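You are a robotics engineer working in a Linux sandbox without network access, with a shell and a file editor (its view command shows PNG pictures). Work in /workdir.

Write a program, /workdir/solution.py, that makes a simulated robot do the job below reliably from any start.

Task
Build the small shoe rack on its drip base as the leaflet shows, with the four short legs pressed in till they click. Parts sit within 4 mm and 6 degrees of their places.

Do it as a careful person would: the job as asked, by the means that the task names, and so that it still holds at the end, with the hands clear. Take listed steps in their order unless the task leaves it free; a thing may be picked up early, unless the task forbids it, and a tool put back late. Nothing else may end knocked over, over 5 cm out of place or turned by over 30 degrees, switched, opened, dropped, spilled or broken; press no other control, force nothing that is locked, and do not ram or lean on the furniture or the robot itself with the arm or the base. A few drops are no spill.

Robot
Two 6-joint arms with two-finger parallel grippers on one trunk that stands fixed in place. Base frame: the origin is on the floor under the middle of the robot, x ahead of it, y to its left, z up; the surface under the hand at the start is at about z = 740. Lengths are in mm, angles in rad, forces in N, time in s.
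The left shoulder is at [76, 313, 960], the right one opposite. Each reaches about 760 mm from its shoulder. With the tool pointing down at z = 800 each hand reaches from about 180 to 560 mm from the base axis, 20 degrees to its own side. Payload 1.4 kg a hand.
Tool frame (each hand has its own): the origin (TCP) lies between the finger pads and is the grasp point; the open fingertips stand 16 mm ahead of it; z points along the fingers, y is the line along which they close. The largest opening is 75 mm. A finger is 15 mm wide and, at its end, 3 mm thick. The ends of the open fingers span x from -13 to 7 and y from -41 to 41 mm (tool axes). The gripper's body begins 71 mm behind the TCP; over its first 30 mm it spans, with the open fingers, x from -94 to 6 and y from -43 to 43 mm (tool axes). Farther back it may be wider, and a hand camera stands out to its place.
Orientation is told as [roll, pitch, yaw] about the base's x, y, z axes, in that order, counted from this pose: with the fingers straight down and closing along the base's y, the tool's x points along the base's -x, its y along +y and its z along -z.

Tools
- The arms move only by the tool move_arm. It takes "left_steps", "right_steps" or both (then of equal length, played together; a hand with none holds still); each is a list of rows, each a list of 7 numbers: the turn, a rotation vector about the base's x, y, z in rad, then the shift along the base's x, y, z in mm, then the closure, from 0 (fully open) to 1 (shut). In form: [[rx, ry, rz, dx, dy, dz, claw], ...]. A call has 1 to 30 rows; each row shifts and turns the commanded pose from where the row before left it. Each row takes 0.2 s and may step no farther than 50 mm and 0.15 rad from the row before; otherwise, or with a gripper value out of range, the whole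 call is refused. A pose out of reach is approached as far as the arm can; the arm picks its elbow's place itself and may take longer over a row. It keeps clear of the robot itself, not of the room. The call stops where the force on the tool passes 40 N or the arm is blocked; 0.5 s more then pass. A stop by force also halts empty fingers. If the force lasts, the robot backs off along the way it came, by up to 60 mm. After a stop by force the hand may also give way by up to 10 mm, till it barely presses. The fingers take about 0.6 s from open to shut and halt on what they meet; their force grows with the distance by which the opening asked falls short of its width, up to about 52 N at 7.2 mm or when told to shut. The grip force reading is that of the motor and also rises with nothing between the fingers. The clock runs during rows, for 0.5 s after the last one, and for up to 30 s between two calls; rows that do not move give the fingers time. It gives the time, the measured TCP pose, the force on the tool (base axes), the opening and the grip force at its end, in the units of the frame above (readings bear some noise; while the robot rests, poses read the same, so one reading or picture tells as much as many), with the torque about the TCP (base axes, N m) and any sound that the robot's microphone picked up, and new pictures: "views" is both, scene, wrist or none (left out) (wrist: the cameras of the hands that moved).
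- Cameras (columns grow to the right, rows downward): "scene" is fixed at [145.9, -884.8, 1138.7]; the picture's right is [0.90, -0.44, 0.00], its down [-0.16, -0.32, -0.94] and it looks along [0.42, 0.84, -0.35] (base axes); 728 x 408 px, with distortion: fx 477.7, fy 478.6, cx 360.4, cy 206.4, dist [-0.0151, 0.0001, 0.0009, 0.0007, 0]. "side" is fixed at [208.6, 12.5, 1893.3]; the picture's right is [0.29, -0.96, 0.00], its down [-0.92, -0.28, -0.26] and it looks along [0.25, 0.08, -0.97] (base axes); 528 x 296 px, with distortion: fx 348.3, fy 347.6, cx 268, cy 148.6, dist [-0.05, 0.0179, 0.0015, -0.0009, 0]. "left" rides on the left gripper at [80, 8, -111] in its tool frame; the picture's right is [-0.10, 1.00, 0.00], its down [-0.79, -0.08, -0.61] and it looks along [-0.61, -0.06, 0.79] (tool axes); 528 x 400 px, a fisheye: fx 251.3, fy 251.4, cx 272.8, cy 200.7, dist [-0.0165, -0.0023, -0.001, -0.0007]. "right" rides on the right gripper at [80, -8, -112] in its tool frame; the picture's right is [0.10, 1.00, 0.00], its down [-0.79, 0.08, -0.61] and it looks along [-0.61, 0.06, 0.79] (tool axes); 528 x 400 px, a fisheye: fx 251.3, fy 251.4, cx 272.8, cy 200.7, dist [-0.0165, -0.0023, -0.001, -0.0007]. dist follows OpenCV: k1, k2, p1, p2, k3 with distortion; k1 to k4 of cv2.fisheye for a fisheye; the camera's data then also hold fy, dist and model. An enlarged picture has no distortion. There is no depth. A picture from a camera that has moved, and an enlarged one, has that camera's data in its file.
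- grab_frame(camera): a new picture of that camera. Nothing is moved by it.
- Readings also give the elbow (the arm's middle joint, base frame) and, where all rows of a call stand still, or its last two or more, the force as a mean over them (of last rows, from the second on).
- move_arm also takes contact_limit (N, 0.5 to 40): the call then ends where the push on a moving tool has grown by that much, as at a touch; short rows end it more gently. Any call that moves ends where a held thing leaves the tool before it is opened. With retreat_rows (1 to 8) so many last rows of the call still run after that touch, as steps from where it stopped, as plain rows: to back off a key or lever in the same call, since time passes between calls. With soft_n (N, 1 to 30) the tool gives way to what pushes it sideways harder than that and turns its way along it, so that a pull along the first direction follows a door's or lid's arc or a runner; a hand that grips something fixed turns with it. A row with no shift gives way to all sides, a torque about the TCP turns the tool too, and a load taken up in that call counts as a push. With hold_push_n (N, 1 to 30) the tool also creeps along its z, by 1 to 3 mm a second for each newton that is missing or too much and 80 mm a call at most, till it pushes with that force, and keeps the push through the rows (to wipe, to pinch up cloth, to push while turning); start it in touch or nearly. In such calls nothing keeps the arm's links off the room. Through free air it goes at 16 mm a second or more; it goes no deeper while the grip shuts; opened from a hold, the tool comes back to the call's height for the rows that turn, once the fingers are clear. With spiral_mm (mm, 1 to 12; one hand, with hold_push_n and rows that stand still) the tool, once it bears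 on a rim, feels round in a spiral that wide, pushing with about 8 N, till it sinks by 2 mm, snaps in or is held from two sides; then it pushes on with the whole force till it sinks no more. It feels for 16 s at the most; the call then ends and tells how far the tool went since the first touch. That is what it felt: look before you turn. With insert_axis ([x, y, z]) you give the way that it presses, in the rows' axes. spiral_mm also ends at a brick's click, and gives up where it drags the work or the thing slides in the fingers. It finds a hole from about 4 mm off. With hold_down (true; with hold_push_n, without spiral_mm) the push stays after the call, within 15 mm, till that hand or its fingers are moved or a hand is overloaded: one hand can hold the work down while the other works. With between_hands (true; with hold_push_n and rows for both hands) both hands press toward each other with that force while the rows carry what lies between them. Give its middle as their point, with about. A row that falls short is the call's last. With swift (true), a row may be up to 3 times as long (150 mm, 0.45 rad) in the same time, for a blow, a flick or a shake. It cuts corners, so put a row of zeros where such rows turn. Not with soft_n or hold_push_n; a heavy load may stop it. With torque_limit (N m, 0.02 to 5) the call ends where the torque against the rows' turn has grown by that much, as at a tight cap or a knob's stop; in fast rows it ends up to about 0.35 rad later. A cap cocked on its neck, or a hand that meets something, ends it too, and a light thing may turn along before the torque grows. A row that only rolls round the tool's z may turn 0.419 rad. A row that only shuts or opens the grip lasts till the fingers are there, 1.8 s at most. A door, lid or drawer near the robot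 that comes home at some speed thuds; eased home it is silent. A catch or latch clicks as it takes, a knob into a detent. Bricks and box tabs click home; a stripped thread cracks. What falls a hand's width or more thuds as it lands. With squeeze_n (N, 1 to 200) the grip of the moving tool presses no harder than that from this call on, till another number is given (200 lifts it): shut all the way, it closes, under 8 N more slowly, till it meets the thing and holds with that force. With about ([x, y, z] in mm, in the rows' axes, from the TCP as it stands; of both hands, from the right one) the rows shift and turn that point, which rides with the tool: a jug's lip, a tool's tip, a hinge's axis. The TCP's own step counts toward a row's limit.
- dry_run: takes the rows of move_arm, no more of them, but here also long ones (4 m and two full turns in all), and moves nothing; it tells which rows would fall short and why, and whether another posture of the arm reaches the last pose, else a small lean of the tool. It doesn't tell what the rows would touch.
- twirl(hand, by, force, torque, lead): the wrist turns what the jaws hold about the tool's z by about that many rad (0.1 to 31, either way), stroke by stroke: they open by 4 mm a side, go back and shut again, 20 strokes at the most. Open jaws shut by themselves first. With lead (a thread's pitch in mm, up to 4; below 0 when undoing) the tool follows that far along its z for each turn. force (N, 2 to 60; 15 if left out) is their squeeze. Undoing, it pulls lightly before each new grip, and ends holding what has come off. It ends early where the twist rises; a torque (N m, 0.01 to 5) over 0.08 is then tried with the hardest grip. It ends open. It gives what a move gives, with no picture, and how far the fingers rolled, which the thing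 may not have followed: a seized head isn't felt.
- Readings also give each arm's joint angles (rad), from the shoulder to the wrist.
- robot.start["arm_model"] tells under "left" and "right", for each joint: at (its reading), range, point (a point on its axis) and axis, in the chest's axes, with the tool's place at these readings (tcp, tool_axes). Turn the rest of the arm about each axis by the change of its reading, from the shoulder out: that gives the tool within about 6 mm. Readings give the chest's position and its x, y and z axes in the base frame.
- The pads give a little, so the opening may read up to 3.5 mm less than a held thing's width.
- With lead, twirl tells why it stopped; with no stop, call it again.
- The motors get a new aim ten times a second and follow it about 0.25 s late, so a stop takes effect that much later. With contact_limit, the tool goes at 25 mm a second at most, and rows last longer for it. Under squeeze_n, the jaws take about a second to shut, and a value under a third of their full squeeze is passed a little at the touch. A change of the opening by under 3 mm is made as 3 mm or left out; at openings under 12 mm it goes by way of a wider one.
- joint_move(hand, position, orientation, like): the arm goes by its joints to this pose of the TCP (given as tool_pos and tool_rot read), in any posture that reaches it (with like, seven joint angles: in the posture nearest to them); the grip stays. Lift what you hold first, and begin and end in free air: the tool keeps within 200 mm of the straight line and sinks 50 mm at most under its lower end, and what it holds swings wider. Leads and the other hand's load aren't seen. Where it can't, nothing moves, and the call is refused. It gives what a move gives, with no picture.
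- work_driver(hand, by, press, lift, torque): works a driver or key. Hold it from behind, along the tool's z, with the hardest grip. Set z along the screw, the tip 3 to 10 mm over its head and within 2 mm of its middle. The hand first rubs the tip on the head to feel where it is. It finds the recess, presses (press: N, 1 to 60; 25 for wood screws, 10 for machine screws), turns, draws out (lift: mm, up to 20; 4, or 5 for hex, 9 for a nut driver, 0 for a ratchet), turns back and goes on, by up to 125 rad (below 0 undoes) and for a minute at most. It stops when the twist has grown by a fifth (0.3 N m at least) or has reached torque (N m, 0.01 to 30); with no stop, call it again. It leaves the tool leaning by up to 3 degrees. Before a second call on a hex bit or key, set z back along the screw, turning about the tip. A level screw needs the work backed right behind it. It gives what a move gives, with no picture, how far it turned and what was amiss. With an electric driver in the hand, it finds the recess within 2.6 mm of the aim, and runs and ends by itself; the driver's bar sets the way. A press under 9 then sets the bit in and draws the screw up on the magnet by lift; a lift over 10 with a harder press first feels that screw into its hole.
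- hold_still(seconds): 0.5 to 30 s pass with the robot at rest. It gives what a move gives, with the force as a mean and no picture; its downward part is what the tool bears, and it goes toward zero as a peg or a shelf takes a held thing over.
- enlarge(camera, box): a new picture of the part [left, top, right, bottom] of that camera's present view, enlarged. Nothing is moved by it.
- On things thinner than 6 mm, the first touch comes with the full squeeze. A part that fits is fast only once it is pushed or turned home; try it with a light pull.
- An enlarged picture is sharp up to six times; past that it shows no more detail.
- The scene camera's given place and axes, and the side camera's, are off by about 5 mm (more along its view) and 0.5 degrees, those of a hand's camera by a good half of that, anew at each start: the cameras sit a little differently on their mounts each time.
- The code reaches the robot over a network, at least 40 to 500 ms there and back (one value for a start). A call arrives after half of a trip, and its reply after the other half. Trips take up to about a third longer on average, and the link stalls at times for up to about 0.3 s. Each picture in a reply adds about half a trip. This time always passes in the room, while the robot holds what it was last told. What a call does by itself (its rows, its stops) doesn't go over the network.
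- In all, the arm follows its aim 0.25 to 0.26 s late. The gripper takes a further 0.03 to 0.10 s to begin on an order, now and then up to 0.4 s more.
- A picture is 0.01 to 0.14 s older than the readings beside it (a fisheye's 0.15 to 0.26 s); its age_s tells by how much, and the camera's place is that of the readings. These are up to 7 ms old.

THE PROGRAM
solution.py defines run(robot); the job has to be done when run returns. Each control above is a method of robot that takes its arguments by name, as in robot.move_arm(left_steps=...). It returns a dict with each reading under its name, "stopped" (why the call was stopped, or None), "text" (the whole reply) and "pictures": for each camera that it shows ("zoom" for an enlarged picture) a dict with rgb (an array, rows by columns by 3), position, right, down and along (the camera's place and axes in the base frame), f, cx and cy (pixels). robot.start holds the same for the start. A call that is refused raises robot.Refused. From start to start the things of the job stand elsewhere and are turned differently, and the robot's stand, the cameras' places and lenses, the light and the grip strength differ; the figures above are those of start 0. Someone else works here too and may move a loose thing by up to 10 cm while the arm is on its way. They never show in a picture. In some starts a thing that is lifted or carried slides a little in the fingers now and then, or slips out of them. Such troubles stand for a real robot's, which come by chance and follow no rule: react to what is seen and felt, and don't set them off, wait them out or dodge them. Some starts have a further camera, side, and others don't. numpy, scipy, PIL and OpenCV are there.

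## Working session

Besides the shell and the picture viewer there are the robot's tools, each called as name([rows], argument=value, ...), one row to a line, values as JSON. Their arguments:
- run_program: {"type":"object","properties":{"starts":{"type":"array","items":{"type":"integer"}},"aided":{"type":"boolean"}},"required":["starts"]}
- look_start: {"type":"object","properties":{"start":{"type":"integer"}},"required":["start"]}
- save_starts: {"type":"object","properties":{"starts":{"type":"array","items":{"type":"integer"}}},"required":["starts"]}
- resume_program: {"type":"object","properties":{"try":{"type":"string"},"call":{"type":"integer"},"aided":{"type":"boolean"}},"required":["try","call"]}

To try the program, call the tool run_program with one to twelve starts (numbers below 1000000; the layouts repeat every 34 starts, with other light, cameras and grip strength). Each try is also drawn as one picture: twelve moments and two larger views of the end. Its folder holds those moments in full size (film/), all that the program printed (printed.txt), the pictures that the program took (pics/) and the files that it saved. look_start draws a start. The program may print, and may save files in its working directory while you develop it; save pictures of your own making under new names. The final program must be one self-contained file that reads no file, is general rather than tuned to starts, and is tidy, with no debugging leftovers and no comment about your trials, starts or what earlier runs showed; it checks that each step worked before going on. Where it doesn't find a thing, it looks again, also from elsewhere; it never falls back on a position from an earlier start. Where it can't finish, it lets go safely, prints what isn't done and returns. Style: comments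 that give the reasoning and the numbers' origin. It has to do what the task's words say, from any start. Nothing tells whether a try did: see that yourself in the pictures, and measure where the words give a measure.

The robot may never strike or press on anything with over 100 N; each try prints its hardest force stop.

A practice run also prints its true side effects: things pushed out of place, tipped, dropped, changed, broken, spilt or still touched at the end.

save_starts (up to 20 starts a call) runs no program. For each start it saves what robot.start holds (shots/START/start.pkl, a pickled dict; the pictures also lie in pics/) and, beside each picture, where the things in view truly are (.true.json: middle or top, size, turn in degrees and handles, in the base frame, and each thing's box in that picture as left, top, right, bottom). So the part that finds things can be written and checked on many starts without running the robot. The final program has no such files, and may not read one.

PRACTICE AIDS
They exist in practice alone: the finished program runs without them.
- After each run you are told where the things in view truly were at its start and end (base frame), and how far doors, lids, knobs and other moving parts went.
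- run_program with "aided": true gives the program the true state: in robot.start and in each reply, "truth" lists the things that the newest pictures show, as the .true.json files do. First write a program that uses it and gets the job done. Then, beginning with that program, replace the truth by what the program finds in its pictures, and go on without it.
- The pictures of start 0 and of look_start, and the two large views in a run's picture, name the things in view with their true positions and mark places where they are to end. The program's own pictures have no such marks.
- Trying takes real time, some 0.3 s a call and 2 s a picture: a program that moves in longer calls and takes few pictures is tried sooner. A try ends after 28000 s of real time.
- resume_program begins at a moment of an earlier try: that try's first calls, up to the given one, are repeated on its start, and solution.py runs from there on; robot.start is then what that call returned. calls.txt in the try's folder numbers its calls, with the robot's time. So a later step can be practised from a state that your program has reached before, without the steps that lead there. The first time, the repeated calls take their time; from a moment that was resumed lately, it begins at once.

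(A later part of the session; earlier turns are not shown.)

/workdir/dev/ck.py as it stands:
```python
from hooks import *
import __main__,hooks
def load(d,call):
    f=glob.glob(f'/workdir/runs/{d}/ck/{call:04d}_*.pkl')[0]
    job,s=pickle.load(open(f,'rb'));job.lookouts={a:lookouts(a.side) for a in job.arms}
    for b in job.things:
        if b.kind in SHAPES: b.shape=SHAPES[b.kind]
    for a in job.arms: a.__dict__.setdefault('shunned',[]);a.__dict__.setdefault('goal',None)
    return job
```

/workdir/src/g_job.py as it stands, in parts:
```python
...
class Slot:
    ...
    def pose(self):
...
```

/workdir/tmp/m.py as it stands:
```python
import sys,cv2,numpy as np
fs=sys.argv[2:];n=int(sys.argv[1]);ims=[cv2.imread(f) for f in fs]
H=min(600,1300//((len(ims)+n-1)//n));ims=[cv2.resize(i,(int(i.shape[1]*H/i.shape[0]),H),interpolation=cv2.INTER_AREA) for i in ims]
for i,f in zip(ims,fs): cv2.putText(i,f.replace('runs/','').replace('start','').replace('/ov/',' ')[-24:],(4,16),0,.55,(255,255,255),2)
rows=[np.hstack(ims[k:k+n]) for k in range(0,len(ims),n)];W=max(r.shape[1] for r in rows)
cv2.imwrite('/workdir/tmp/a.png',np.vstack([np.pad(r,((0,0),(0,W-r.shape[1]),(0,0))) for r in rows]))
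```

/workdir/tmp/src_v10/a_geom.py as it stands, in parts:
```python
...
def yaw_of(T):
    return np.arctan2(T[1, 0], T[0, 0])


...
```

View /workdir/tmp/a.png

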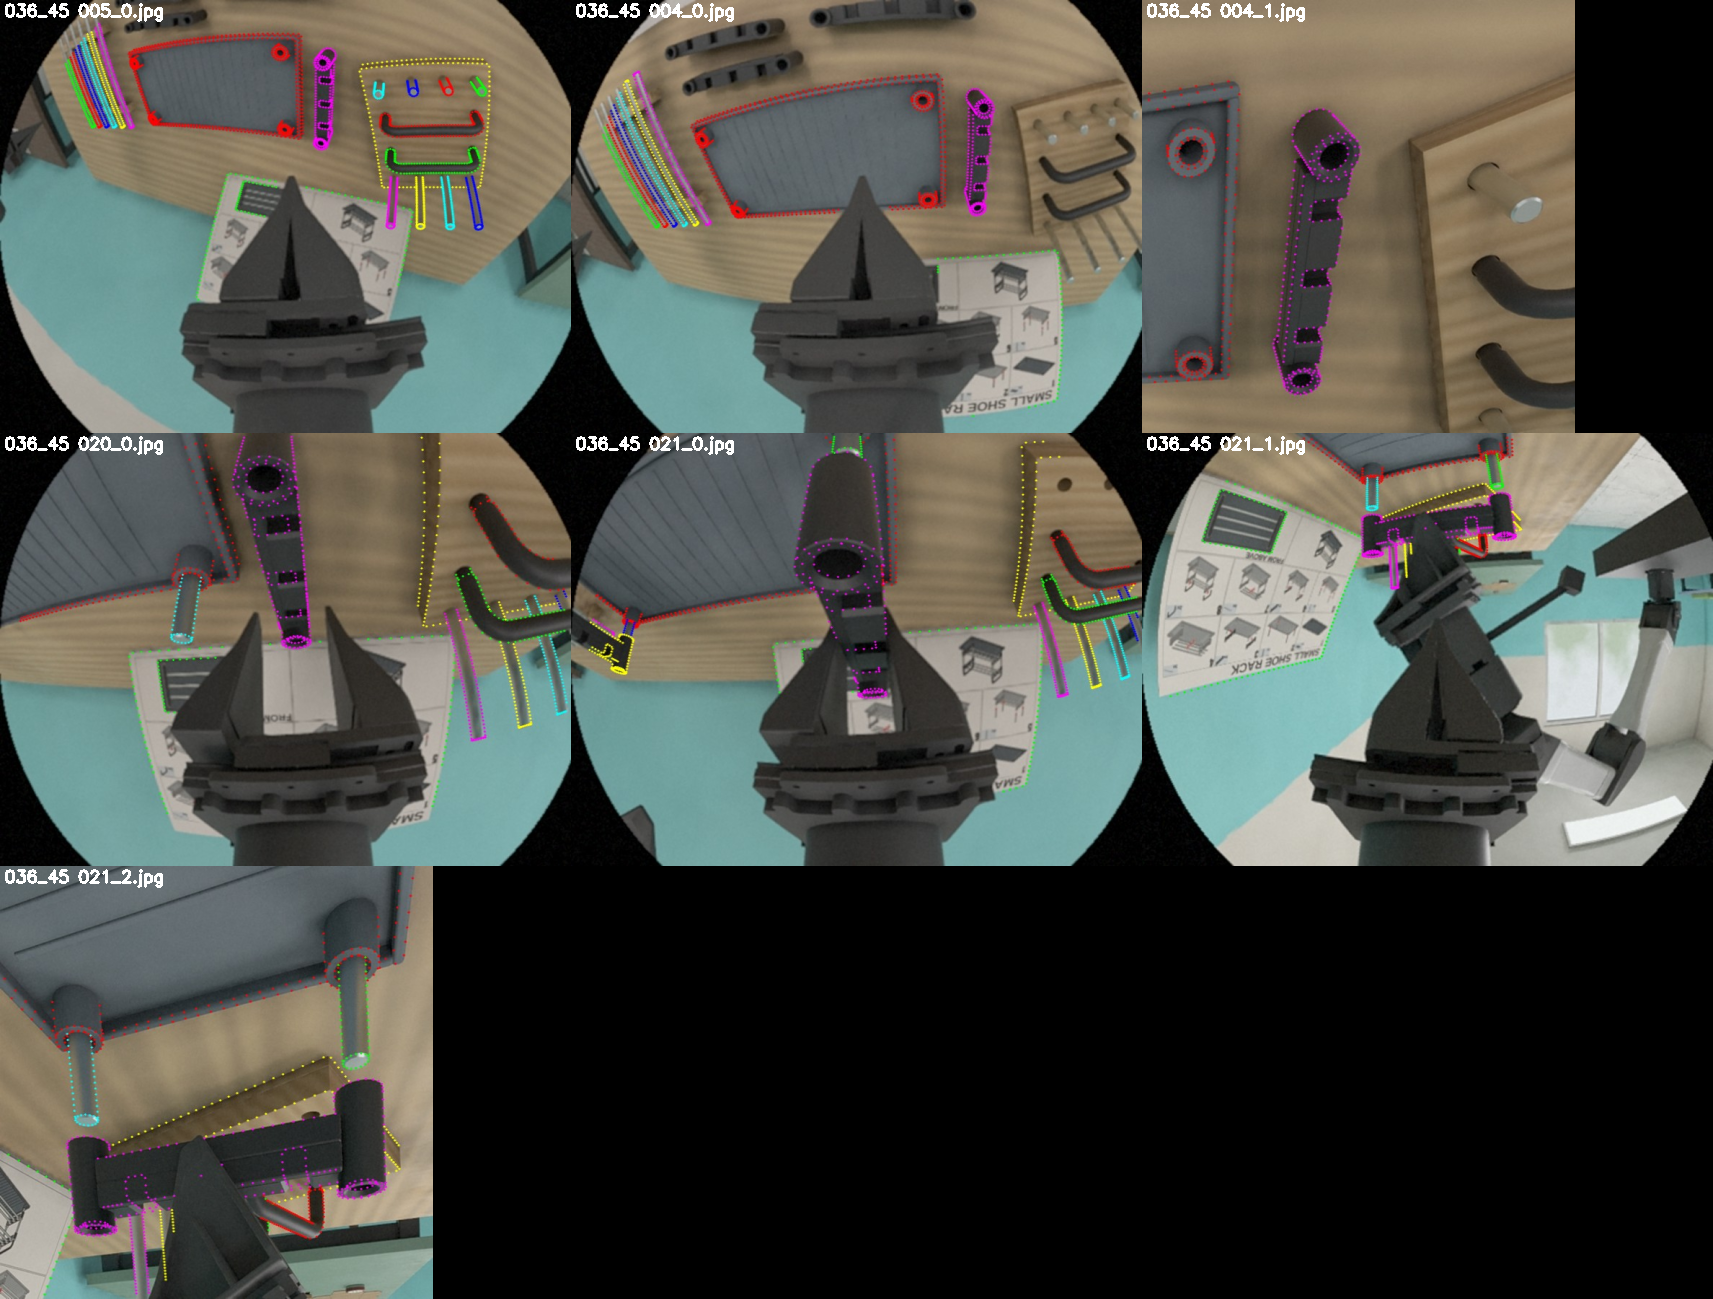

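```bash
cd /workdir; awk 'NR>195 && NR<385' runs/036_start45/printed.txt | grep -n "find bar\|find holder\|find base\|look[0-9]\|^==" | cut -c1-150 | head -50; sed -n 250,262p src/f_scene.py; cat src/b_shapes.py | sed -n 150,296p
```

```text
3:      find bar 0.59 [550. 146.] -82 hit 53/87 worst 0.61
4:      find bar 0.54 [497. 145.] 118 hit 27/116 worst 0.23
5:      find bar 0.47 [470. 119.] -54 hit 13/110 worst 0.12
6:      find bar 0.45 [551. 146.] -82 hit 54/87 worst 0.62
12:== leg cost 2.2 right [ 0.  0. 42.] z[ 0.87  0.   -0.5 ] 
17:  [31] look9 x2 r[0.1 0.4 -1.6 -0.1 -0.2 -0.1] holder:0.73[-0.4 0.3 0.0 0.0 0.0 -0.1] leg:0.74[-0.5 0.4 0.0 0.0 -0.0 -0.1] base:0.71[-0.0 -0.0 0.0 
30:  [43] look10 x3 r[-0.2 -0.5 3.8 -0.2 0.1 -0.1] l[0.7 1.8 -2.9 -0.1 0.7 -0.4] base:0.54[-0.5 0.2 0.0 0.0 0.0 -0.1] held 0.79[-0.1 0.2 0.0 -0.1 -0.1
44:== leg cost 0.8 left [ 0.  0. 42.] z[ 0.64  0.   -0.77] 
49:  [56] look11 x1 l[0.1 1.4 2.0 -0.0 -0.4 -0.1] holder:0.66[0.2 0.3 0.0 0.0 0.0 0.2] leg:0.72[0.4 0.0 0.0 -0.0 -0.2 0.2] base:0.81[-0.0 0.0 0.0 0.0 
63:  [69] look12 x3 l[-1.1 -0.3 0.1 0.4 0.2 -0.0] r[1.0 0.7 1.2 0.2 0.3 0.1] base:0.60[0.2 0.1 0.0 0.0 0.0 0.0] held 0.72[-0.6 -0.1 0.5 0.0 -0.7 -0.0]
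80:== leg cost 1.1 left [ 0.  0. 42.] z[ 0.77  0.   -0.64] 
85:  [84] look13 x1 l[-0.1 -0.6 -0.2 -0.1 -0.0 -0.1] holder:0.63[-0.3 0.1 0.0 0.0 0.0 -0.1] leg:0.62[-0.3 0.2 0.0 0.0 -0.2 -0.1] base:0.80[0.1 -0.1 0.
97:      find bar 0.55 [ 346. -234.] 161 hit 13/93 worst 0.14
98:      find bar 0.51 [ 352. -219.] -18 hit 40/117 worst 0.34
99:      find bar 0.44 [ 373. -155.] -18 hit 37/81 worst 0.45
102:  [96] look14 x3 l[0.2 1.1 -5.0 0.4 -0.2 -0.3] r[0.8 0.0 1.7 0.0 0.1 -0.3] base:0.65[-0.4 0.1 0.0 0.0 0.0 0.1] held 0.68[-0.2 -0.0 -0.9 0.0 0.5 -0
119:== leg cost 0.9 left [ 0.  0. 42.] z[ 0.5   0.   -0.87] 
124:  [111] look15 x1 l[-0.0 -0.6 0.1 -0.2 -0.1 -0.0] holder:0.64[-0.1 -0.0 0.0 0.0 0.0 -0.0] leg:0.64[-0.0 -0.0 0.0 0.0 -0.1 -0.0] base:0.84[0.0 -0.0
137:  [122] look16 x3 l[-0.4 0.6 -1.0 0.1 -0.1 0.1] r[0.9 -0.7 -0.6 -0.2 0.1 -0.1] base:0.78[0.1 0.0 0.0 0.0 0.0 0.0] held 0.81[0.8 -0.0 -0.4 -0.0 0.2
153:== bar cost 3.3 right [ 0.  0. 27.] z[ 0.   -0.5  -0.87] 
158:  [137] look17 x1 r[1.6 -0.9 -1.8 -0.1 0.1 -0.1] bar:0.70[0.7 0.6 0.0 0.0 0.0 -0.0] base:0.69[0.1 0.1 0.0 0.0 0.0 0.0] 0.8s
171:  [149] look18 x3 r[0.8 0.4 1.6 0.2 0.2 0.1] l[-0.6 -0.8 -0.6 0.2 0.1 0.0] leg:0.79[-0.5 -0.1 0.1 0.0 0.0 -0.0] leg:0.75[-0.5 -0.1 0.0 0.2 -0.0 -0
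183:  [159] look19 x3 r[-0.1 -0.2 -0.3 -0.0 0.0 -0.1] l[0.6 0.8 0.6 -0.2 -0.1 -0.0] leg:-1.00[-0.1 -0.1 -0.1 -0.0 -0.0 0.0] leg:-1.00[-0.1 -0.1 -0.0 -
186:== bar cost 0.9 left [ 0.  0. 27.] z[ 0.    0.5  -0.87] 
            if hit > (GONE + 0.05) * total > 12:
                fits = hit > FITS * total and all(h > GONE * t for h, t in found if t > 10)
                fits &= root.kind != "leaflet" or score > 0.8  # its print is full of edges
                results.append((hit / (total + 15) + 0.4 * score, fits, root.rel))
        self.things = before[0]
        root.put(None, *before[1:])
        return sorted(results, key=lambda r: -r[0])

    def find(self, view, family, region):
        """Takes a thing into the known ones where it fits a view well, if it does anywhere in the region."""
        for _, fits, T in self.sightings(view, family, region):
            if fits:
                self.things = list(dict.fromkeys(self.things + family))
    sides.append(end)
    for a, b in zip(sides[::2], sides[1::2]):  # the teeth between the pockets, with 2 mm chamfers
        s.box([wall, a, floor], [half, b, teeth - 2])
        s.box([wall, a + 2, floor], [half, b - 2, teeth])
        s.line([half, a + 2, teeth], [half, b - 2, teeth], 5)
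    return s.finish([[0, y, floor, 13] for y in np.linspace(-52, 52, 9)])


def peg_shape(length):
    """A leg or a post: origin at the lower end, z along it. Its ends have 1 mm chamfers."""
    s = Shape()
    s.tube([0, 0, 0.5], [0, 0, length - 0.5], PEG_R, int(length / 3))
    for z in (0.5, length - 0.5):
        s.ring([0, 0, z], PEG_R - 0.1, 16, 2)
    return s.finish()


def rod_shape():
    """Origin in the middle, y along it."""
    s = Shape()
    s.tube([0, -ROD / 2, 0], [0, ROD / 2, 0], ROD_R, 50)
    for k in (-1, 1):
        s.ring([0, k * (ROD / 2 - 0.4), 0], ROD_R - 0.1, 18, 3, axes=(EX, EZ))
    return s.finish()


def handle_shape():
    """Origin midway between the lower ends of its two pegs, y along the grip."""
    s, t = Shape(), np.linspace(0, np.pi / 2, 7)
    for k in (-1, 1):
        y = k * SOCKET_Y
        s.tube([0, y, 0.5], [0, y, HOOP_PEG], PEG_R, 8)
        s.ring([0, y, 0.5], PEG_R - 0.1, 14)
        s.ring([0, y, HOOP_PEG], HOOP_R, 10, 0.3)
        s.tube([0, y, HOOP_PEG], [0, y, HOOP_TOP - HOOP_BEND], HOOP_R, 7)
        bend = np.c_[0 * t, y - k * HOOP_BEND * (1 - np.cos(t)), HOOP_TOP - HOOP_BEND * (1 - np.sin(t))]
        for a, b in zip(bend, bend[1:]):
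            s.tube(a, b, HOOP_R, 1)
    s.tube([0, HOOP_BEND - SOCKET_Y, HOOP_TOP], [0, SOCKET_Y - HOOP_BEND, HOOP_TOP], HOOP_R, 24)
    return s.finish()


def holder_shape(X=115.0, Y=95.0):
    """The wooden block with legs, handles and posts. Origin under the middle, +x toward the posts."""
    s = Shape()
    s.box([-X, -Y, 0], [X, Y, HOLDER_TOP])
    for k in (-1, 1):
        for z, weight in ((0, 0.4), (HOLDER_TOP, 0.8)):
            s.line([-X, k * Y, z], [X, k * Y, z], 30, weight)
            s.line([k * X, -Y, z], [k * X, Y, z], 26, weight)
    return s.finish()


def card_shape(left=310.3, right=-109.7, low=-46.0, high=256.0, w=64.8, h=34.0):
    """The leaflet's A3 card, facing -x. The origin is the middle of its dark picture, 2 w wide and 2 h high."""
    s = Shape()
    s.box([0, right, low], [10, left, high])
    for y, z, n in (((left, right), (low, high), 30), ((w, -w), (-h, h), 14)):
        for k in (0, 1):
            s.line([0, y[k], z[0]], [0, y[k], z[1]], n, 0.6)
            s.line([0, y[0], z[k]], [0, y[1], z[k]], n, 0.6)
    return s.finish()


def block_shape(*boxes):
    """Room that the hands keep out of; it has no edges to fit."""
    s = Shape()
    for low, high in boxes:
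        s.box(low, high)
    return s.finish()


# One finger as cross-sections in the tool's axes: z, least x, most x, thickness from the pad outward.
FINGER = np.array([[16.5, -1.8, 5.2, 3.45], [0, -17.5, 5.5, 6.2], [-11, -24.1, 6, 7.7], [-20, -29.7, 6, 11.35],
                   [-40, -43.4, 6, 19.7], [-55, -68, 6, 25.5], [-63, -88, 6, 28]])
# The camera in the tool's axes, as the start's pictures report it.
MOUNT = {"left": pose(turn([-0.4965, -0.5477, 1.6016]), [80.0, 7.8, -111.8]),
         "right": pose(turn([-0.5336, -0.4839, 1.4154]), [80.0, -7.8, -111.8])}


def finger_sections(z):
    return [np.interp(-z, -FINGER[:, 0], FINGER[:, k]) for k in (1, 2, 3)]


class HandShape(Shape):
    """The gripper at a given opening, in the tool's axes. Its edges are the fingers' outlines."""

    def __init__(self, opening):
        super().__init__()
        self.half = opening / 2
        for k in (-1, 1):
            z, back, front, thick = FINGER[:5].T
            outer, inner = np.c_[front, k * (self.half + thick), z], np.c_[back, k * self.half + 0 * z, z]
            for chain in (outer, inner):
                for a, b in zip(chain, chain[1:]):
                    self.line(a, b, int(norm(b - a) / 2))
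            self.line(outer[0], outer[0] * [1, 0, 1] + [0, k * self.half, 0], 4, 3)

    def hides(self, eye, points, skin=1.5):
        """Rays are tried against the cross-sections, grown by skin, and against the body behind them."""
        z = np.r_[np.arange(17.5, -62, -3.5), -64, -72, -82, -94, -104]
        back, front, thick = finger_sections(z)
        share = (z - eye[2]) / (points[:, 2:] - eye[2] + 1e-9)
        x, y = eye[0] + share * (points[:, :1] - eye[0]), abs(eye[1] + share * (points[:, 1:2] - eye[1]))
        finger = (x > back - skin) & (y > self.half - skin) & (y < self.half + thick + skin)
        body = (z < -63) & (x > -96) & (y < max(self.half + 30, 48))
        return ((finger | body) & (x < front + skin) & (share > 0) & (share < 1)).any(1)


class Balls:
    """An arm as the other arm's camera sees it."""

    def __init__(self, balls):
        self.middles, self.radii = balls[:, :3], balls[:, 3] + 2.5  # closes the gaps between the balls

    def hides(self, eye, points):
        along = unit(points - eye) @ (self.middles - eye).T
        beside = ((self.middles - eye) ** 2).sum(1) - along**2
        return ((beside < self.radii**2) & (along > 0) & (along < norm(points - eye)[:, None] + self.radii)).any(1)


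def hand_balls(opening):
    """The fingers, the gripper's body, the camera on its stick and the wrist as balls: x, y, z, radius."""
    balls = []
    for z in (13.5, 8, 2, -5, -13, -22, -33, -45, -56):
        back, front, thick = finger_sections(z)
        r = max(thick / 2, 3.0)
        for x in np.linspace(back + r, front - r, 2 if z > 0 else 3):
            balls += [[x, k * (opening + thick) / 2, z, r] for k in (-1, 1)]
    balls += [[-78, k * (opening / 2 + 14), -60, 13] for k in (-1, 1)]
    balls += [[x, y, -80, 19] for x in (-78, -44, -10) for y in (-32, 0, 32)]
    balls += [[x, 0, -122, 8] for x in (10, 30, 50, 66)] + [[87, k * 5, -120, 18] for k in (-1, 1)]
    return np.array(balls + [[-44, 0, -122, 38], [-44, 0, -166, 44]], float)


UPPER_ARM_BALLS = np.array([[0, 0, 0, 55], [0, 0, 70, 42], [0, 0, 130, 42], [0, 0, 195, 42]], float)
FOREARM_BALLS = np.array([[0, 0, 0, 52], [60, 0, 55, 42], [120, 0, 60, 40], [180, 0, 60, 40], [245, 0, 60, 50]], float)
WRIST_BALLS = np.array([[46, 0, -74, 38], [78, 0, -74, 39], [42, 0, -30, 36]], float)  # the motor that stands out there
LINKS = len(UPPER_ARM_BALLS) + len(FOREARM_BALLS) + len(WRIST_BALLS)
SHAPES = {"base": base_shape(), "bar": bar_shape(), "leg": peg_shape(LEG), "post": peg_shape(POST),
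          "rod": rod_shape(), "handle": handle_shape(), "holder": holder_shape(), "card": card_shape(),
          "rack": block_shape(([-180, -95, 0], [180, 95, 280])),  # the room that it takes up in the end
          "leaflet": block_shape(([-20, -110, 0], [185, 310, 5])),  # the foot on which the card leans back
          # the rods' rest: two notched cross-bars on a spine, with y along the rods
          "rest": block_shape(([-116, 98, 0], [116, 122, 19]), ([-116, -122, 0], [116, -98, 19]),
                              ([-12, -110, 0], [12, 110, 8]))}
WIDTH = {"base": 24.0, "bar": 22.0, "leg": 12.0, "post": 12.0, "rod": 10.0, "handle": 14.6}  # where they are gripped
```

```bash
cd /workdir; cat src/e_plan.py | sed -n 1,150p
```

```text
# ------------------------------------------------------------------------------------------------
# Planning: which hand takes which part by which grip, and by which way it gets there.
# ------------------------------------------------------------------------------------------------
FAR = 30.0      # mm: gaps wider than this aren't told apart
MARGIN = 7.0    # mm between each open finger and the part
FINGERTIPS = shift(0, 0, -15)  # a grip that keeps the fingers off the table under a thin part


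def clearance(balls, bodies, others=()):
    """For each set of balls in a stack, the least gap to the table, the bodies and other balls."""
    points, radii = balls[..., :3], balls[..., 3]
    gaps = np.minimum(points[..., 2] - TABLE - radii, FAR)
    low, high = (points - radii[..., None]).min(1), (points + radii[..., None]).max(1)
    for body in bodies:
        T, shape = body.pose, body.shape
        middle, half = apply(T, (shape.low + shape.high) / 2), abs(T[:3, :3]) @ (shape.high - shape.low) / 2
        rows = np.flatnonzero(((low < middle + half + FAR) & (high > middle - half - FAR)).all(1))
        local = apply(inv(T), points[rows])
        i, j = np.nonzero(norm(np.maximum(np.maximum(shape.low - local, local - shape.high), 0)) - radii[rows] < FAR)
        for k in range(0, len(i), 20000):
            a, b = i[k:k + 20000], j[k:k + 20000]
            gaps[rows[a], b] = np.minimum(gaps[rows[a], b], shape.distance(local[a, b]) - radii[rows[a], b])
    if len(others):
        reach = others[:, 3:] + FAR
        for k in np.flatnonzero(((low < (others[:, :3] + reach).max(0)) & (high > (others[:, :3] - reach).min(0))).all(1)):
            gaps[k] = np.minimum(gaps[k], (cdist(points[k], others[:, :3]) - others[:, 3]).min(1) - radii[k])
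    return gaps.min(1)


def side_gap(poses, balls, bodies):
    """For a thing of balls at each of these poses, its least gap to the bodies as seen from above."""
    balls = placed(poses, balls)
    balls[..., 2] = TABLE + 500
    return clearance(balls, [Body("", block_shape(([*b.shape.low[:2], 0], [*b.shape.high[:2], 1000])), None, b.pose) for b in bodies])


def stand_gap(q):
    """The hand's gap to the room that the robot keeps it out of: its stand and the arm's foot.

    The sizes are those at which dry_run reports the robot's body; they hold to about 8 mm.
    """
    hand = np.array([[87, 0, -120, 10], [-3, -12, 8, 9], [-3, 12, 8, 9], [-44, 0, -166, 25]]
                    + [[x, y, -76, 21] for x in (-78, -10) for y in (-30, 30)], float)
    x, y, z, radius = np.moveaxis(placed(forward(q, "left"), hand), 2, 0)
    foot = arm_foot("left")
    blocks = np.array([[x - 175, z - 861], [np.hypot(x - foot[0], y - foot[1]) - 65, z - 1040]])
    gaps = np.hypot(*np.maximum(blocks, 0).swapaxes(0, 1)) + np.minimum(blocks.max(1), 0)
    return (gaps.min(0) - radius).min(1)


def joint_room(q):
    return np.minimum(q - JOINT_LOW, JOINT_HIGH - q)


def posture_cost(q):
    """Grows as joints near their ends, the elbow gets straight and the hand nears the stand: no room is left
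    there to correct. An elbow bent by 0.6 rad leaves 23 mm of reach, one bent by 0.25 only 4."""
    room = joint_room(q)
    good, cost = room.min(-1) > 0, np.full(q.shape[:-1], np.inf)
    q, room = q[good], room[good]
    cost[good] = (((0.12 / (room + 0.05)) ** 2 + 400 * np.maximum(0.04 - room, 0)).sum(1)
                  + 25 * ramp(q[:, 2] - FOREARM_RISE, 0.6, 0.25) ** 2 + 0.3 * q[:, 4] ** 2 + 0.05 * q[:, 5] ** 2 + gap_cost(stand_gap(q) / 2.5))
    return cost


def gap_cost(gap):
    """A gap of 3 mm is about what the hand may be off by after a look."""
    return np.where(gap > 0, (4 / np.maximum(gap - 1, 2)) ** 2 + 8 * np.maximum(3 - gap, 0), np.inf)


def make_grips(kind):
    """The tool's poses in a part's axes, and how little each is liked.

    The fingers close across the part and lean along it. A lean of 20 to 40 degrees lays the longest
    line of the part on the pads, and lets the camera see the part's end.
    """
    grips = []
    for lean in range(-60, 81, 10):
        liking = ((lean - 30) / 45) ** 2
        if kind in ("leg", "post"):
            length, depths = (LEG, (9, 18)) if kind == "leg" else (POST, (20, 36))
            grips += [(pose(aim(0, lean * DEG), [0, 0, length - s]), liking + 0.5 * (s < 12)) for s in depths]
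        elif kind == "rod" and -20 <= lean <= 60:
            grips += [(pose(aim(90 * DEG, lean * DEG), [0, y, 0]) @ shift(0, 0, -3), liking + (y / 40) ** 2)
                      for y in (-45, -20, 0)]
        elif kind == "bar" and -30 <= lean <= 60:
            grips += [(pose(aim(k * 90 * DEG, lean * DEG), [0, k * y, 27]), liking + (y / 40) ** 2)
                      for y in (-40, -20, 0, 20) for k in (-1, 1)]
        elif kind == "handle" and -20 <= lean <= 60:
            grips += [(pose(rot_y(side * DEG) @ aim(90 * DEG, lean * DEG), [0, y, HOOP_TOP]),
                       liking + (y / 45) ** 2 + (side / 60) ** 2) for y in (-35, 0, 35) for side in range(-60, 61, 15)]
        elif kind == "base" and 0 <= lean <= 50:  # a boss, by the fingertips, which stay above the rim
            grips += [(pose(aim(yaw * DEG, lean * DEG), [x, y, 26]) @ shift(0, 0, -9), liking)
                      for x in (-SOCKET_X, SOCKET_X) for y in (-SOCKET_Y, SOCKET_Y) for yaw in range(0, 360, 20)]
    grips += [(grip, 10 + abs(lean) / 30) for lean in range(-40, 51, 10) for grip in spare_grips(kind, lean * DEG)]
    return np.array([g for g, _ in grips]), np.array([liking for _, liking in grips])


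def spare_grips(kind, lean):
    """Grips for a part that has fallen and lies on its side, or upside down."""
    if kind in ("leg", "post"):
        length = SHAPES[kind].high[2]
        return [pose(aim(0, np.pi / 2 + lean), [0, 0, share * length]) @ FINGERTIPS for share in (0.2, 0.35, 0.5, 0.65, 0.8)]
    along = aim(90 * DEG, lean)
    if kind == "rod":
        return [pose(along, [0, y, 0]) @ FINGERTIPS for y in (-90, -45, 0)]
    if kind == "handle":
        return [pose(rot_y(side * DEG) @ along, [0, y, HOOP_TOP]) @ FINGERTIPS for y in (-35, 0, 35) for side in (-90, 90)]
    if kind == "bar":  # over its teeth, by the fingers' front halves, or else from below
        return [pose(rot_y(side * DEG) @ rot_z(end) @ along, [0, y * np.cos(end), 23]) @ shift(0, 0, -back)
                for side, back in ((-90, 10), (90, 10), (180, 5)) for end in (0, np.pi) for y in (-44, -20, 20)]
    return []


def make_twins(kind):
    """The changes of a part's axes that leave it looking the same."""
    spins = np.arange(24) * 15 * DEG
    if kind in ("leg", "post"):
        flip = pose(rot_x(np.pi), [0, 0, LEG if kind == "leg" else POST])
        return np.array([end @ pose(rot_z(a)) for end in (np.eye(4), flip) for a in spins])
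    if kind == "rod":
        return np.array([pose(rot_z(end) @ rot_y(a)) for end in (0, np.pi) for a in spins])
    return np.array([pose(rot_z(end)) for end in ((0,) if kind == "bar" else (0, np.pi))])


GRIPS = {kind: make_grips(kind) for kind in WIDTH}
TWINS = {kind: make_twins(kind) for kind in WIDTH}
LIFT = {"bar": 36, "leg": 34, "post": 34, "rod": 26, "handle": 34}  # out of a socket, and 12 mm more
# A loose bar rolls to face the pads as they shut, so the hand may take it leaning across it: degrees, cost.
ROLLS = {0: 0.0, -10: 1.5, 10: 1.5, -18: 3.0, 18: 3.0}


def reach_table(arm, kind, place, grips, bodies=None, loose=False):
    """For each grip, the cost of holding a part at `place` and of lifting it from there, and the twin of
    `place` that gives it. Without bodies, only the joints count."""
    twins, extra = TWINS[kind], 0
    if loose and kind == "bar":
        twins = np.array([shift(0, 0, 23) @ pose(rot_y(a * DEG)) @ shift(0, 0, -23) for a in ROLLS])
        extra = np.c_[list(ROLLS.values())]
    tools = (place @ twins)[:, None] @ grips
    cost = np.full(tools.shape[:2], np.inf)
    q = inverse(tools, arm.side)
    near = (tools[..., 2, 2] < 0.3) & (joint_room(q)[..., [0, 1, 3, 4, 5]].min(-1) > -0.25)
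    if near.any():
        cost[near] = sum(posture_cost(arm.calibration.joints(raised(tools[near], z), 2)) for z in (0, LIFT[kind])) / 2
    good = np.isfinite(cost)
    if bodies is not None and good.any():
        q = arm.calibration.joints(tools[good], 3)
        balls = arm.balls(q, WIDTH[kind] + 2 * MARGIN, loaded=False)
```

```bash
cd /workdir; sed -n 186,203p runs/036_start45/printed.txt | cut -c1-170; sed -n 285,297p runs/036_start45/printed.txt | cut -c1-170;  python3 tmp/m.py 2 runs/036_start45/ov/008_0.jpg runs/036_start45/ov/014_0.jpg runs/036_start45/ov/014_1.jpg runs/036_start45/ov/007_0.jpg; cd dev; python3 - <<E
from ck import *
for c in (23,29,108,133):
    j=load('036_start45',c)
    j=j[0] if isinstance(j,tuple) else j
    print(c,[(b.pose[:2,3].round(),round(yaw_of(b.pose)/DEG),round(b.facing)) for b in j.things if b.kind=='bar'])
E
```

```text
   vs truth rest [0.1 -3.5] 0.1
   vs truth bar [3.0 -0.9] -0.2
   vs truth holder [3.0 -1.1] -0.3
   vs truth bar [2.9 -1.1] -0.3
   vs truth bar [3.1 -0.0] -0.3
   vs truth bar [2.5 -1.0] 0.1
CHECKPOINT call 23 t 66.2 pics 12 cpu 29
== leg cost 0.9 right [ 0.  0. 42.] z[ 0.77  0.   -0.64] 
    [25] open r 26 -> 25.9 [-1.1 0.4 0.1 0.1 0.1 -0.5]
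    [26] open r 26 -> 25.9 [0.0 0.0 0.0 0.0 0.0 0.0]
    [26] go r [409.7 190.2 824.0] err [-2.2 -1.3 0.3 -0.3 0.5 -0.4] q [ 0.96  0.88  1.4   0.01 -0.03 -0.07] t 79.3
      find hand wide [410. 187.] -128 hit 207/475 worst 0.44
      find bar 0.59 [550. 146.] -82 hit 53/87 worst 0.61
      find bar 0.54 [497. 145.] 118 hit 27/116 worst 0.23
      find bar 0.47 [470. 119.] -54 hit 13/110 worst 0.12
      find bar 0.45 [551. 146.] -82 hit 54/87 worst 0.62
      find hand fit [410. 187.] -128 hit 316/430 worst 0.00
Trying anew: the bar stands elsewhere than it seemed.
    [89] open l 0 -> 10.6 [0.5 -0.0 -0.3 0.0 -0.3 -0.1]
    [90] line l [399.8 311.4 821.3] err [2.8 0.3 3.3 -0.2 -0.7 -0.0] F [-0.  0. -0.] 
    [91] go l [438.9 -231.9 823.3] err [1.7 2.0 0.3 -0.0 -0.0 0.4] q [-0.91  1.13  0.92  0.25 -0.23 -0.23] t 236.8
    [92] shake l [438.9 -231.9 823.3] err [0.9 1.8 -1.0 -0.0 -0.0 0.4] F [-2.  4.  0.] ()
    [92] open r 0 -> 0.0 [0.0 0.0 0.0 0.0 0.0 0.0]
    [93] open r 0 -> 0.0 [0.0 0.0 0.0 0.0 0.0 0.0]
    [93] go r [456.0 -293.9 826.4] err [0.3 -0.2 -1.1 -0.1 0.3 -0.1] q [-0.3   0.47  2.23 -0.19  0.7  -0.56] t 243.6
      find bar 0.55 [ 346. -234.] 161 hit 13/93 worst 0.14
      find bar 0.51 [ 352. -219.] -18 hit 40/117 worst 0.34
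      find bar 0.44 [ 373. -155.] -18 hit 37/81 worst 0.45
      find hand fit [ 440. -229.] 109 hit 251/418 worst 0.00
      find hand fit [ 457. -294.] 139 hit 332/462 worst 0.00
  [96] look14 x3 l[0.2 1.1 -5.0 0.4 -0.2 -0.3] r[0.8 0.0 1.7 0.0 0.1 -0.3] base:0.65[-0.4 0.1 0.0 0.0 0.0 0.1] held 0.68[-0.2 -0.0 -0.9 0.0 0.5 -0.0] 2.4s
23 [(array([486., 150.]), 95, 24), (array([ 357., -139.]), -1, 19), (array([312.,  51.]), -178, 21), (array([ 305., -155.]), 174, 24)]
29 [(array([550., 146.]), -82, 0), (array([ 357., -139.]), -1, 19), (array([312.,  51.]), -178, 21), (array([ 305., -155.]), 174, 24)]
108 [(array([548., 146.]), -82, 0), (array([ 357., -139.]), -1, 19), (array([311.,  50.]), -178, 21), (array([ 304., -155.]), 174, 24)]
133 [(array([549., 146.]), -82, 0), (array([ 356., -140.]), -1, 19), (array([312.,  50.]), -179, 21), (array([ 304., -156.]), 174, 24)]
```

View /workdir/tmp/a.png

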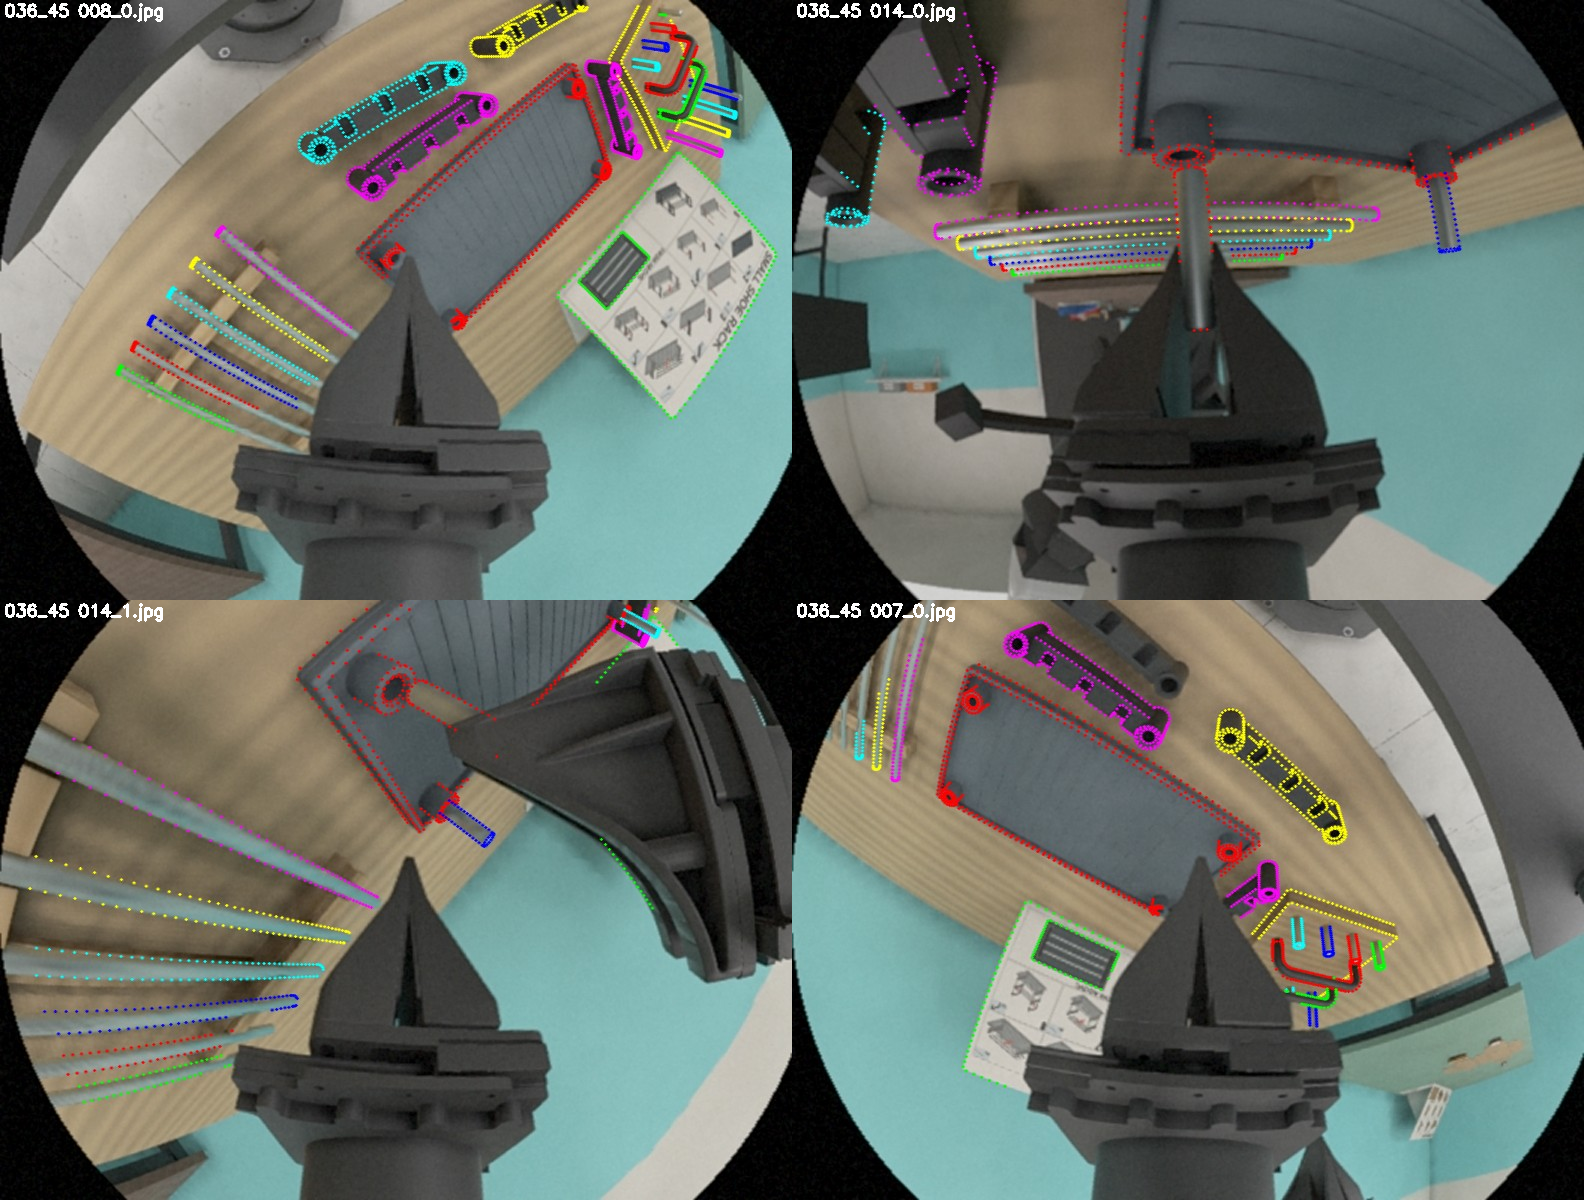

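```bash
cd /workdir; cat dev/replay.py; sed -n 1,75p src/c_vision.py | grep -n "class Body" -A40 | head -60; grep -n "^def \|^class " src/c_vision.py
```

```text
from hooks import *
import hooks
import functools,json
@functools.lru_cache
def start_of(d):
    s=int(d.split('start')[-1]);st=pickle.load(open(f'/workdir/shots/{s%34}/start.pkl','rb'))
    for h in SIDE:
        j=json.load(open(f'/workdir/runs/{d}/pics/000_{h}.json'));p=st['pictures'][h]
        p['rgb']=cv2.imread(f'/workdir/runs/{d}/pics/000_{h}.png')[:,:,::-1].copy()
    return st
def rebuild(d,n):
    """The job as it was just before look n (things from look n-1, held part from look n)."""
    R=lambda k:pickle.load(open(f'/workdir/runs/{d}/ov/{k:03d}.pkl','rb'));r,prev=R(n),R(n-1);s=int(d.split('start')[-1])
    pics=[{**p,'rgb':cv2.imdecode(p['rgb'],1)} for _,p in r['pics']];who=[k for k,_ in r['pics']]
    class Rob:
        start=start_of(d)
        def grab_frame(self,camera): return dict(pictures={camera:next(p for p,k in zip(pics,who) if k==(camera=='right') and p.get('model')=='fisheye')})
        def enlarge(self,camera,box):
            i=next(i for i,(p,k) in enumerate(zip(pics,who)) if p is not None and k==(camera=='right') and p.get('model')!='fisheye');p,pics[i]=pics[i],{'model':'fisheye'};return dict(pictures={'zoom':p})
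    job=Job.__new__(Job);job.robot=Rob();job.arms=[Arm(job.robot,h) for h in SIDE]
    for a,x,y in zip(job.arms,r['arms'],prev['arms']):
        a.q=x['q'];a.width=x['width'];a.hand.shape=HandShape(a.width);a.eye.rel=x['eye'];a.calibration.looks=y['looks'];a.calibration.solve();a.reckon()
    B=[Body(k,SHAPES.get(k) or block_shape(([0,0,-9],[1,1,-8]))) for k,*_ in r['things']];same=len(prev['things'])==len(B)
    for i,(b,(k,T,p,sg)) in enumerate(zip(B,r['things'])):
        src=prev['things'] if same and prev['things'][i][2]==p else r['things']
        b.put(None if p is None else B[p],src[i][1] if p is None else inv(src[p][1])@src[i][1],src[i][3])
    for a,x,y in zip(job.arms,r['arms'],prev['arms']):
        if x['held'] is not None:
            a.held=B[x['held']];a.grip.put(a.hand,y['grip'] if y['held']==x['held'] else np.eye(4),IN_PADS[a.held.kind=='rod']);a.held.put(a.grip,inv(x['hand']@x['grip'])@r['things'][x['held']][1],np.zeros(6))
    job.things=B;job.surveyed=True;job.base=next(b for b in B if b.kind=='base');job.rec=r;job.who=who;job.pics=pics
    return job
def views_of(job):
    return [View(p,job.arms[k].eye,job.screens(job.arms[k],job.arms[k].hand),job.known) for p,k in zip(job.pics,job.who)]
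9:class Body:
10-    """A thing with a pose in its parent's axes (in the robot's, with no parent).
11-
12-    Fits move `rel`, held toward `home` by the standard deviations in `sigma`.
13-    """
14-
15-    def __init__(self, kind, shape=None, parent=None, rel=None, sigma=None):
16-        self.kind, self.shape, self.facing = kind, shape, 0.0  # how sure it is which way a bar faces
17-        self.put(parent, np.eye(4) if rel is None else rel, np.zeros(6) if sigma is None else sigma)
18-
19-    def put(self, parent, rel, sigma):
20-        self.parent, self.rel, self.home, self.sigma = parent, rel.copy(), rel.copy(), sigma
21-
22-    @property
23-    def pose(self):
24-        return self.rel if self.parent is None else self.parent.pose @ self.rel
25-
26-    def chain(self):
27-        return [self] + ([] if self.parent is None else self.parent.chain())
28-
29-    def corners(self):
30-        return apply(self.pose, list(itertools.product(*zip(self.shape.low, self.shape.high))))
31-
32-
33-def hidden(eye, points, bodies):
34-    result = np.zeros(len(points), bool)
35-    for body in bodies:
36-        back = inv(body.pose)
37-        result[~result] = body.shape.hides(apply(back, eye), apply(back, points[~result]))
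38-    return result
39-
40-
41-def ramp(x, zero, one):
42-    return np.clip((x - zero) / (one - zero), 0, 1)
43-
44-
45-def tones(image):
46-    """Brightness and coolness (blue over red) of each pixel, as logarithms: light and colour cast only add to them."""
47-    colour = np.log(image + 6)
48-    return colour.mean(2), colour[..., 2] - colour[..., 0]
49-
9:class Body:
33:def hidden(eye, points, bodies):
41:def ramp(x, zero, one):
45:def tones(image):
51:def wood_tones(picture):
59:class View:
168:class Samples:
220:def strain(free):
225:def nudge(free, step):
230:def refine(sets, free, reach, widths):
254:def agreement(sets, within=1.0):
266:def tally(views, bodies):
271:def search(samples, free, tries=3, blur=3, limit=3.0):
295:def surprise(strains):
300:def scatter(sets, free, catch, keep_best, count=160):
336:def samples(views, bodies, free=None):
345:def merit(sets, free):
349:def take_best(sets, free, steps, reach, widths):
362:def locate(views, bodies, free, tries=3, blur=3, rounds=1, catch=5):
384:def stuff_map(view, stuff, but=()):
405:def evenly(points, count):
414:def marks(bodies):
437:def scan(view, family, region, count):
466:def odd_map(view, base):
482:def skyline(bodies):
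494:def fallen_poses(maps, shape, above):
```

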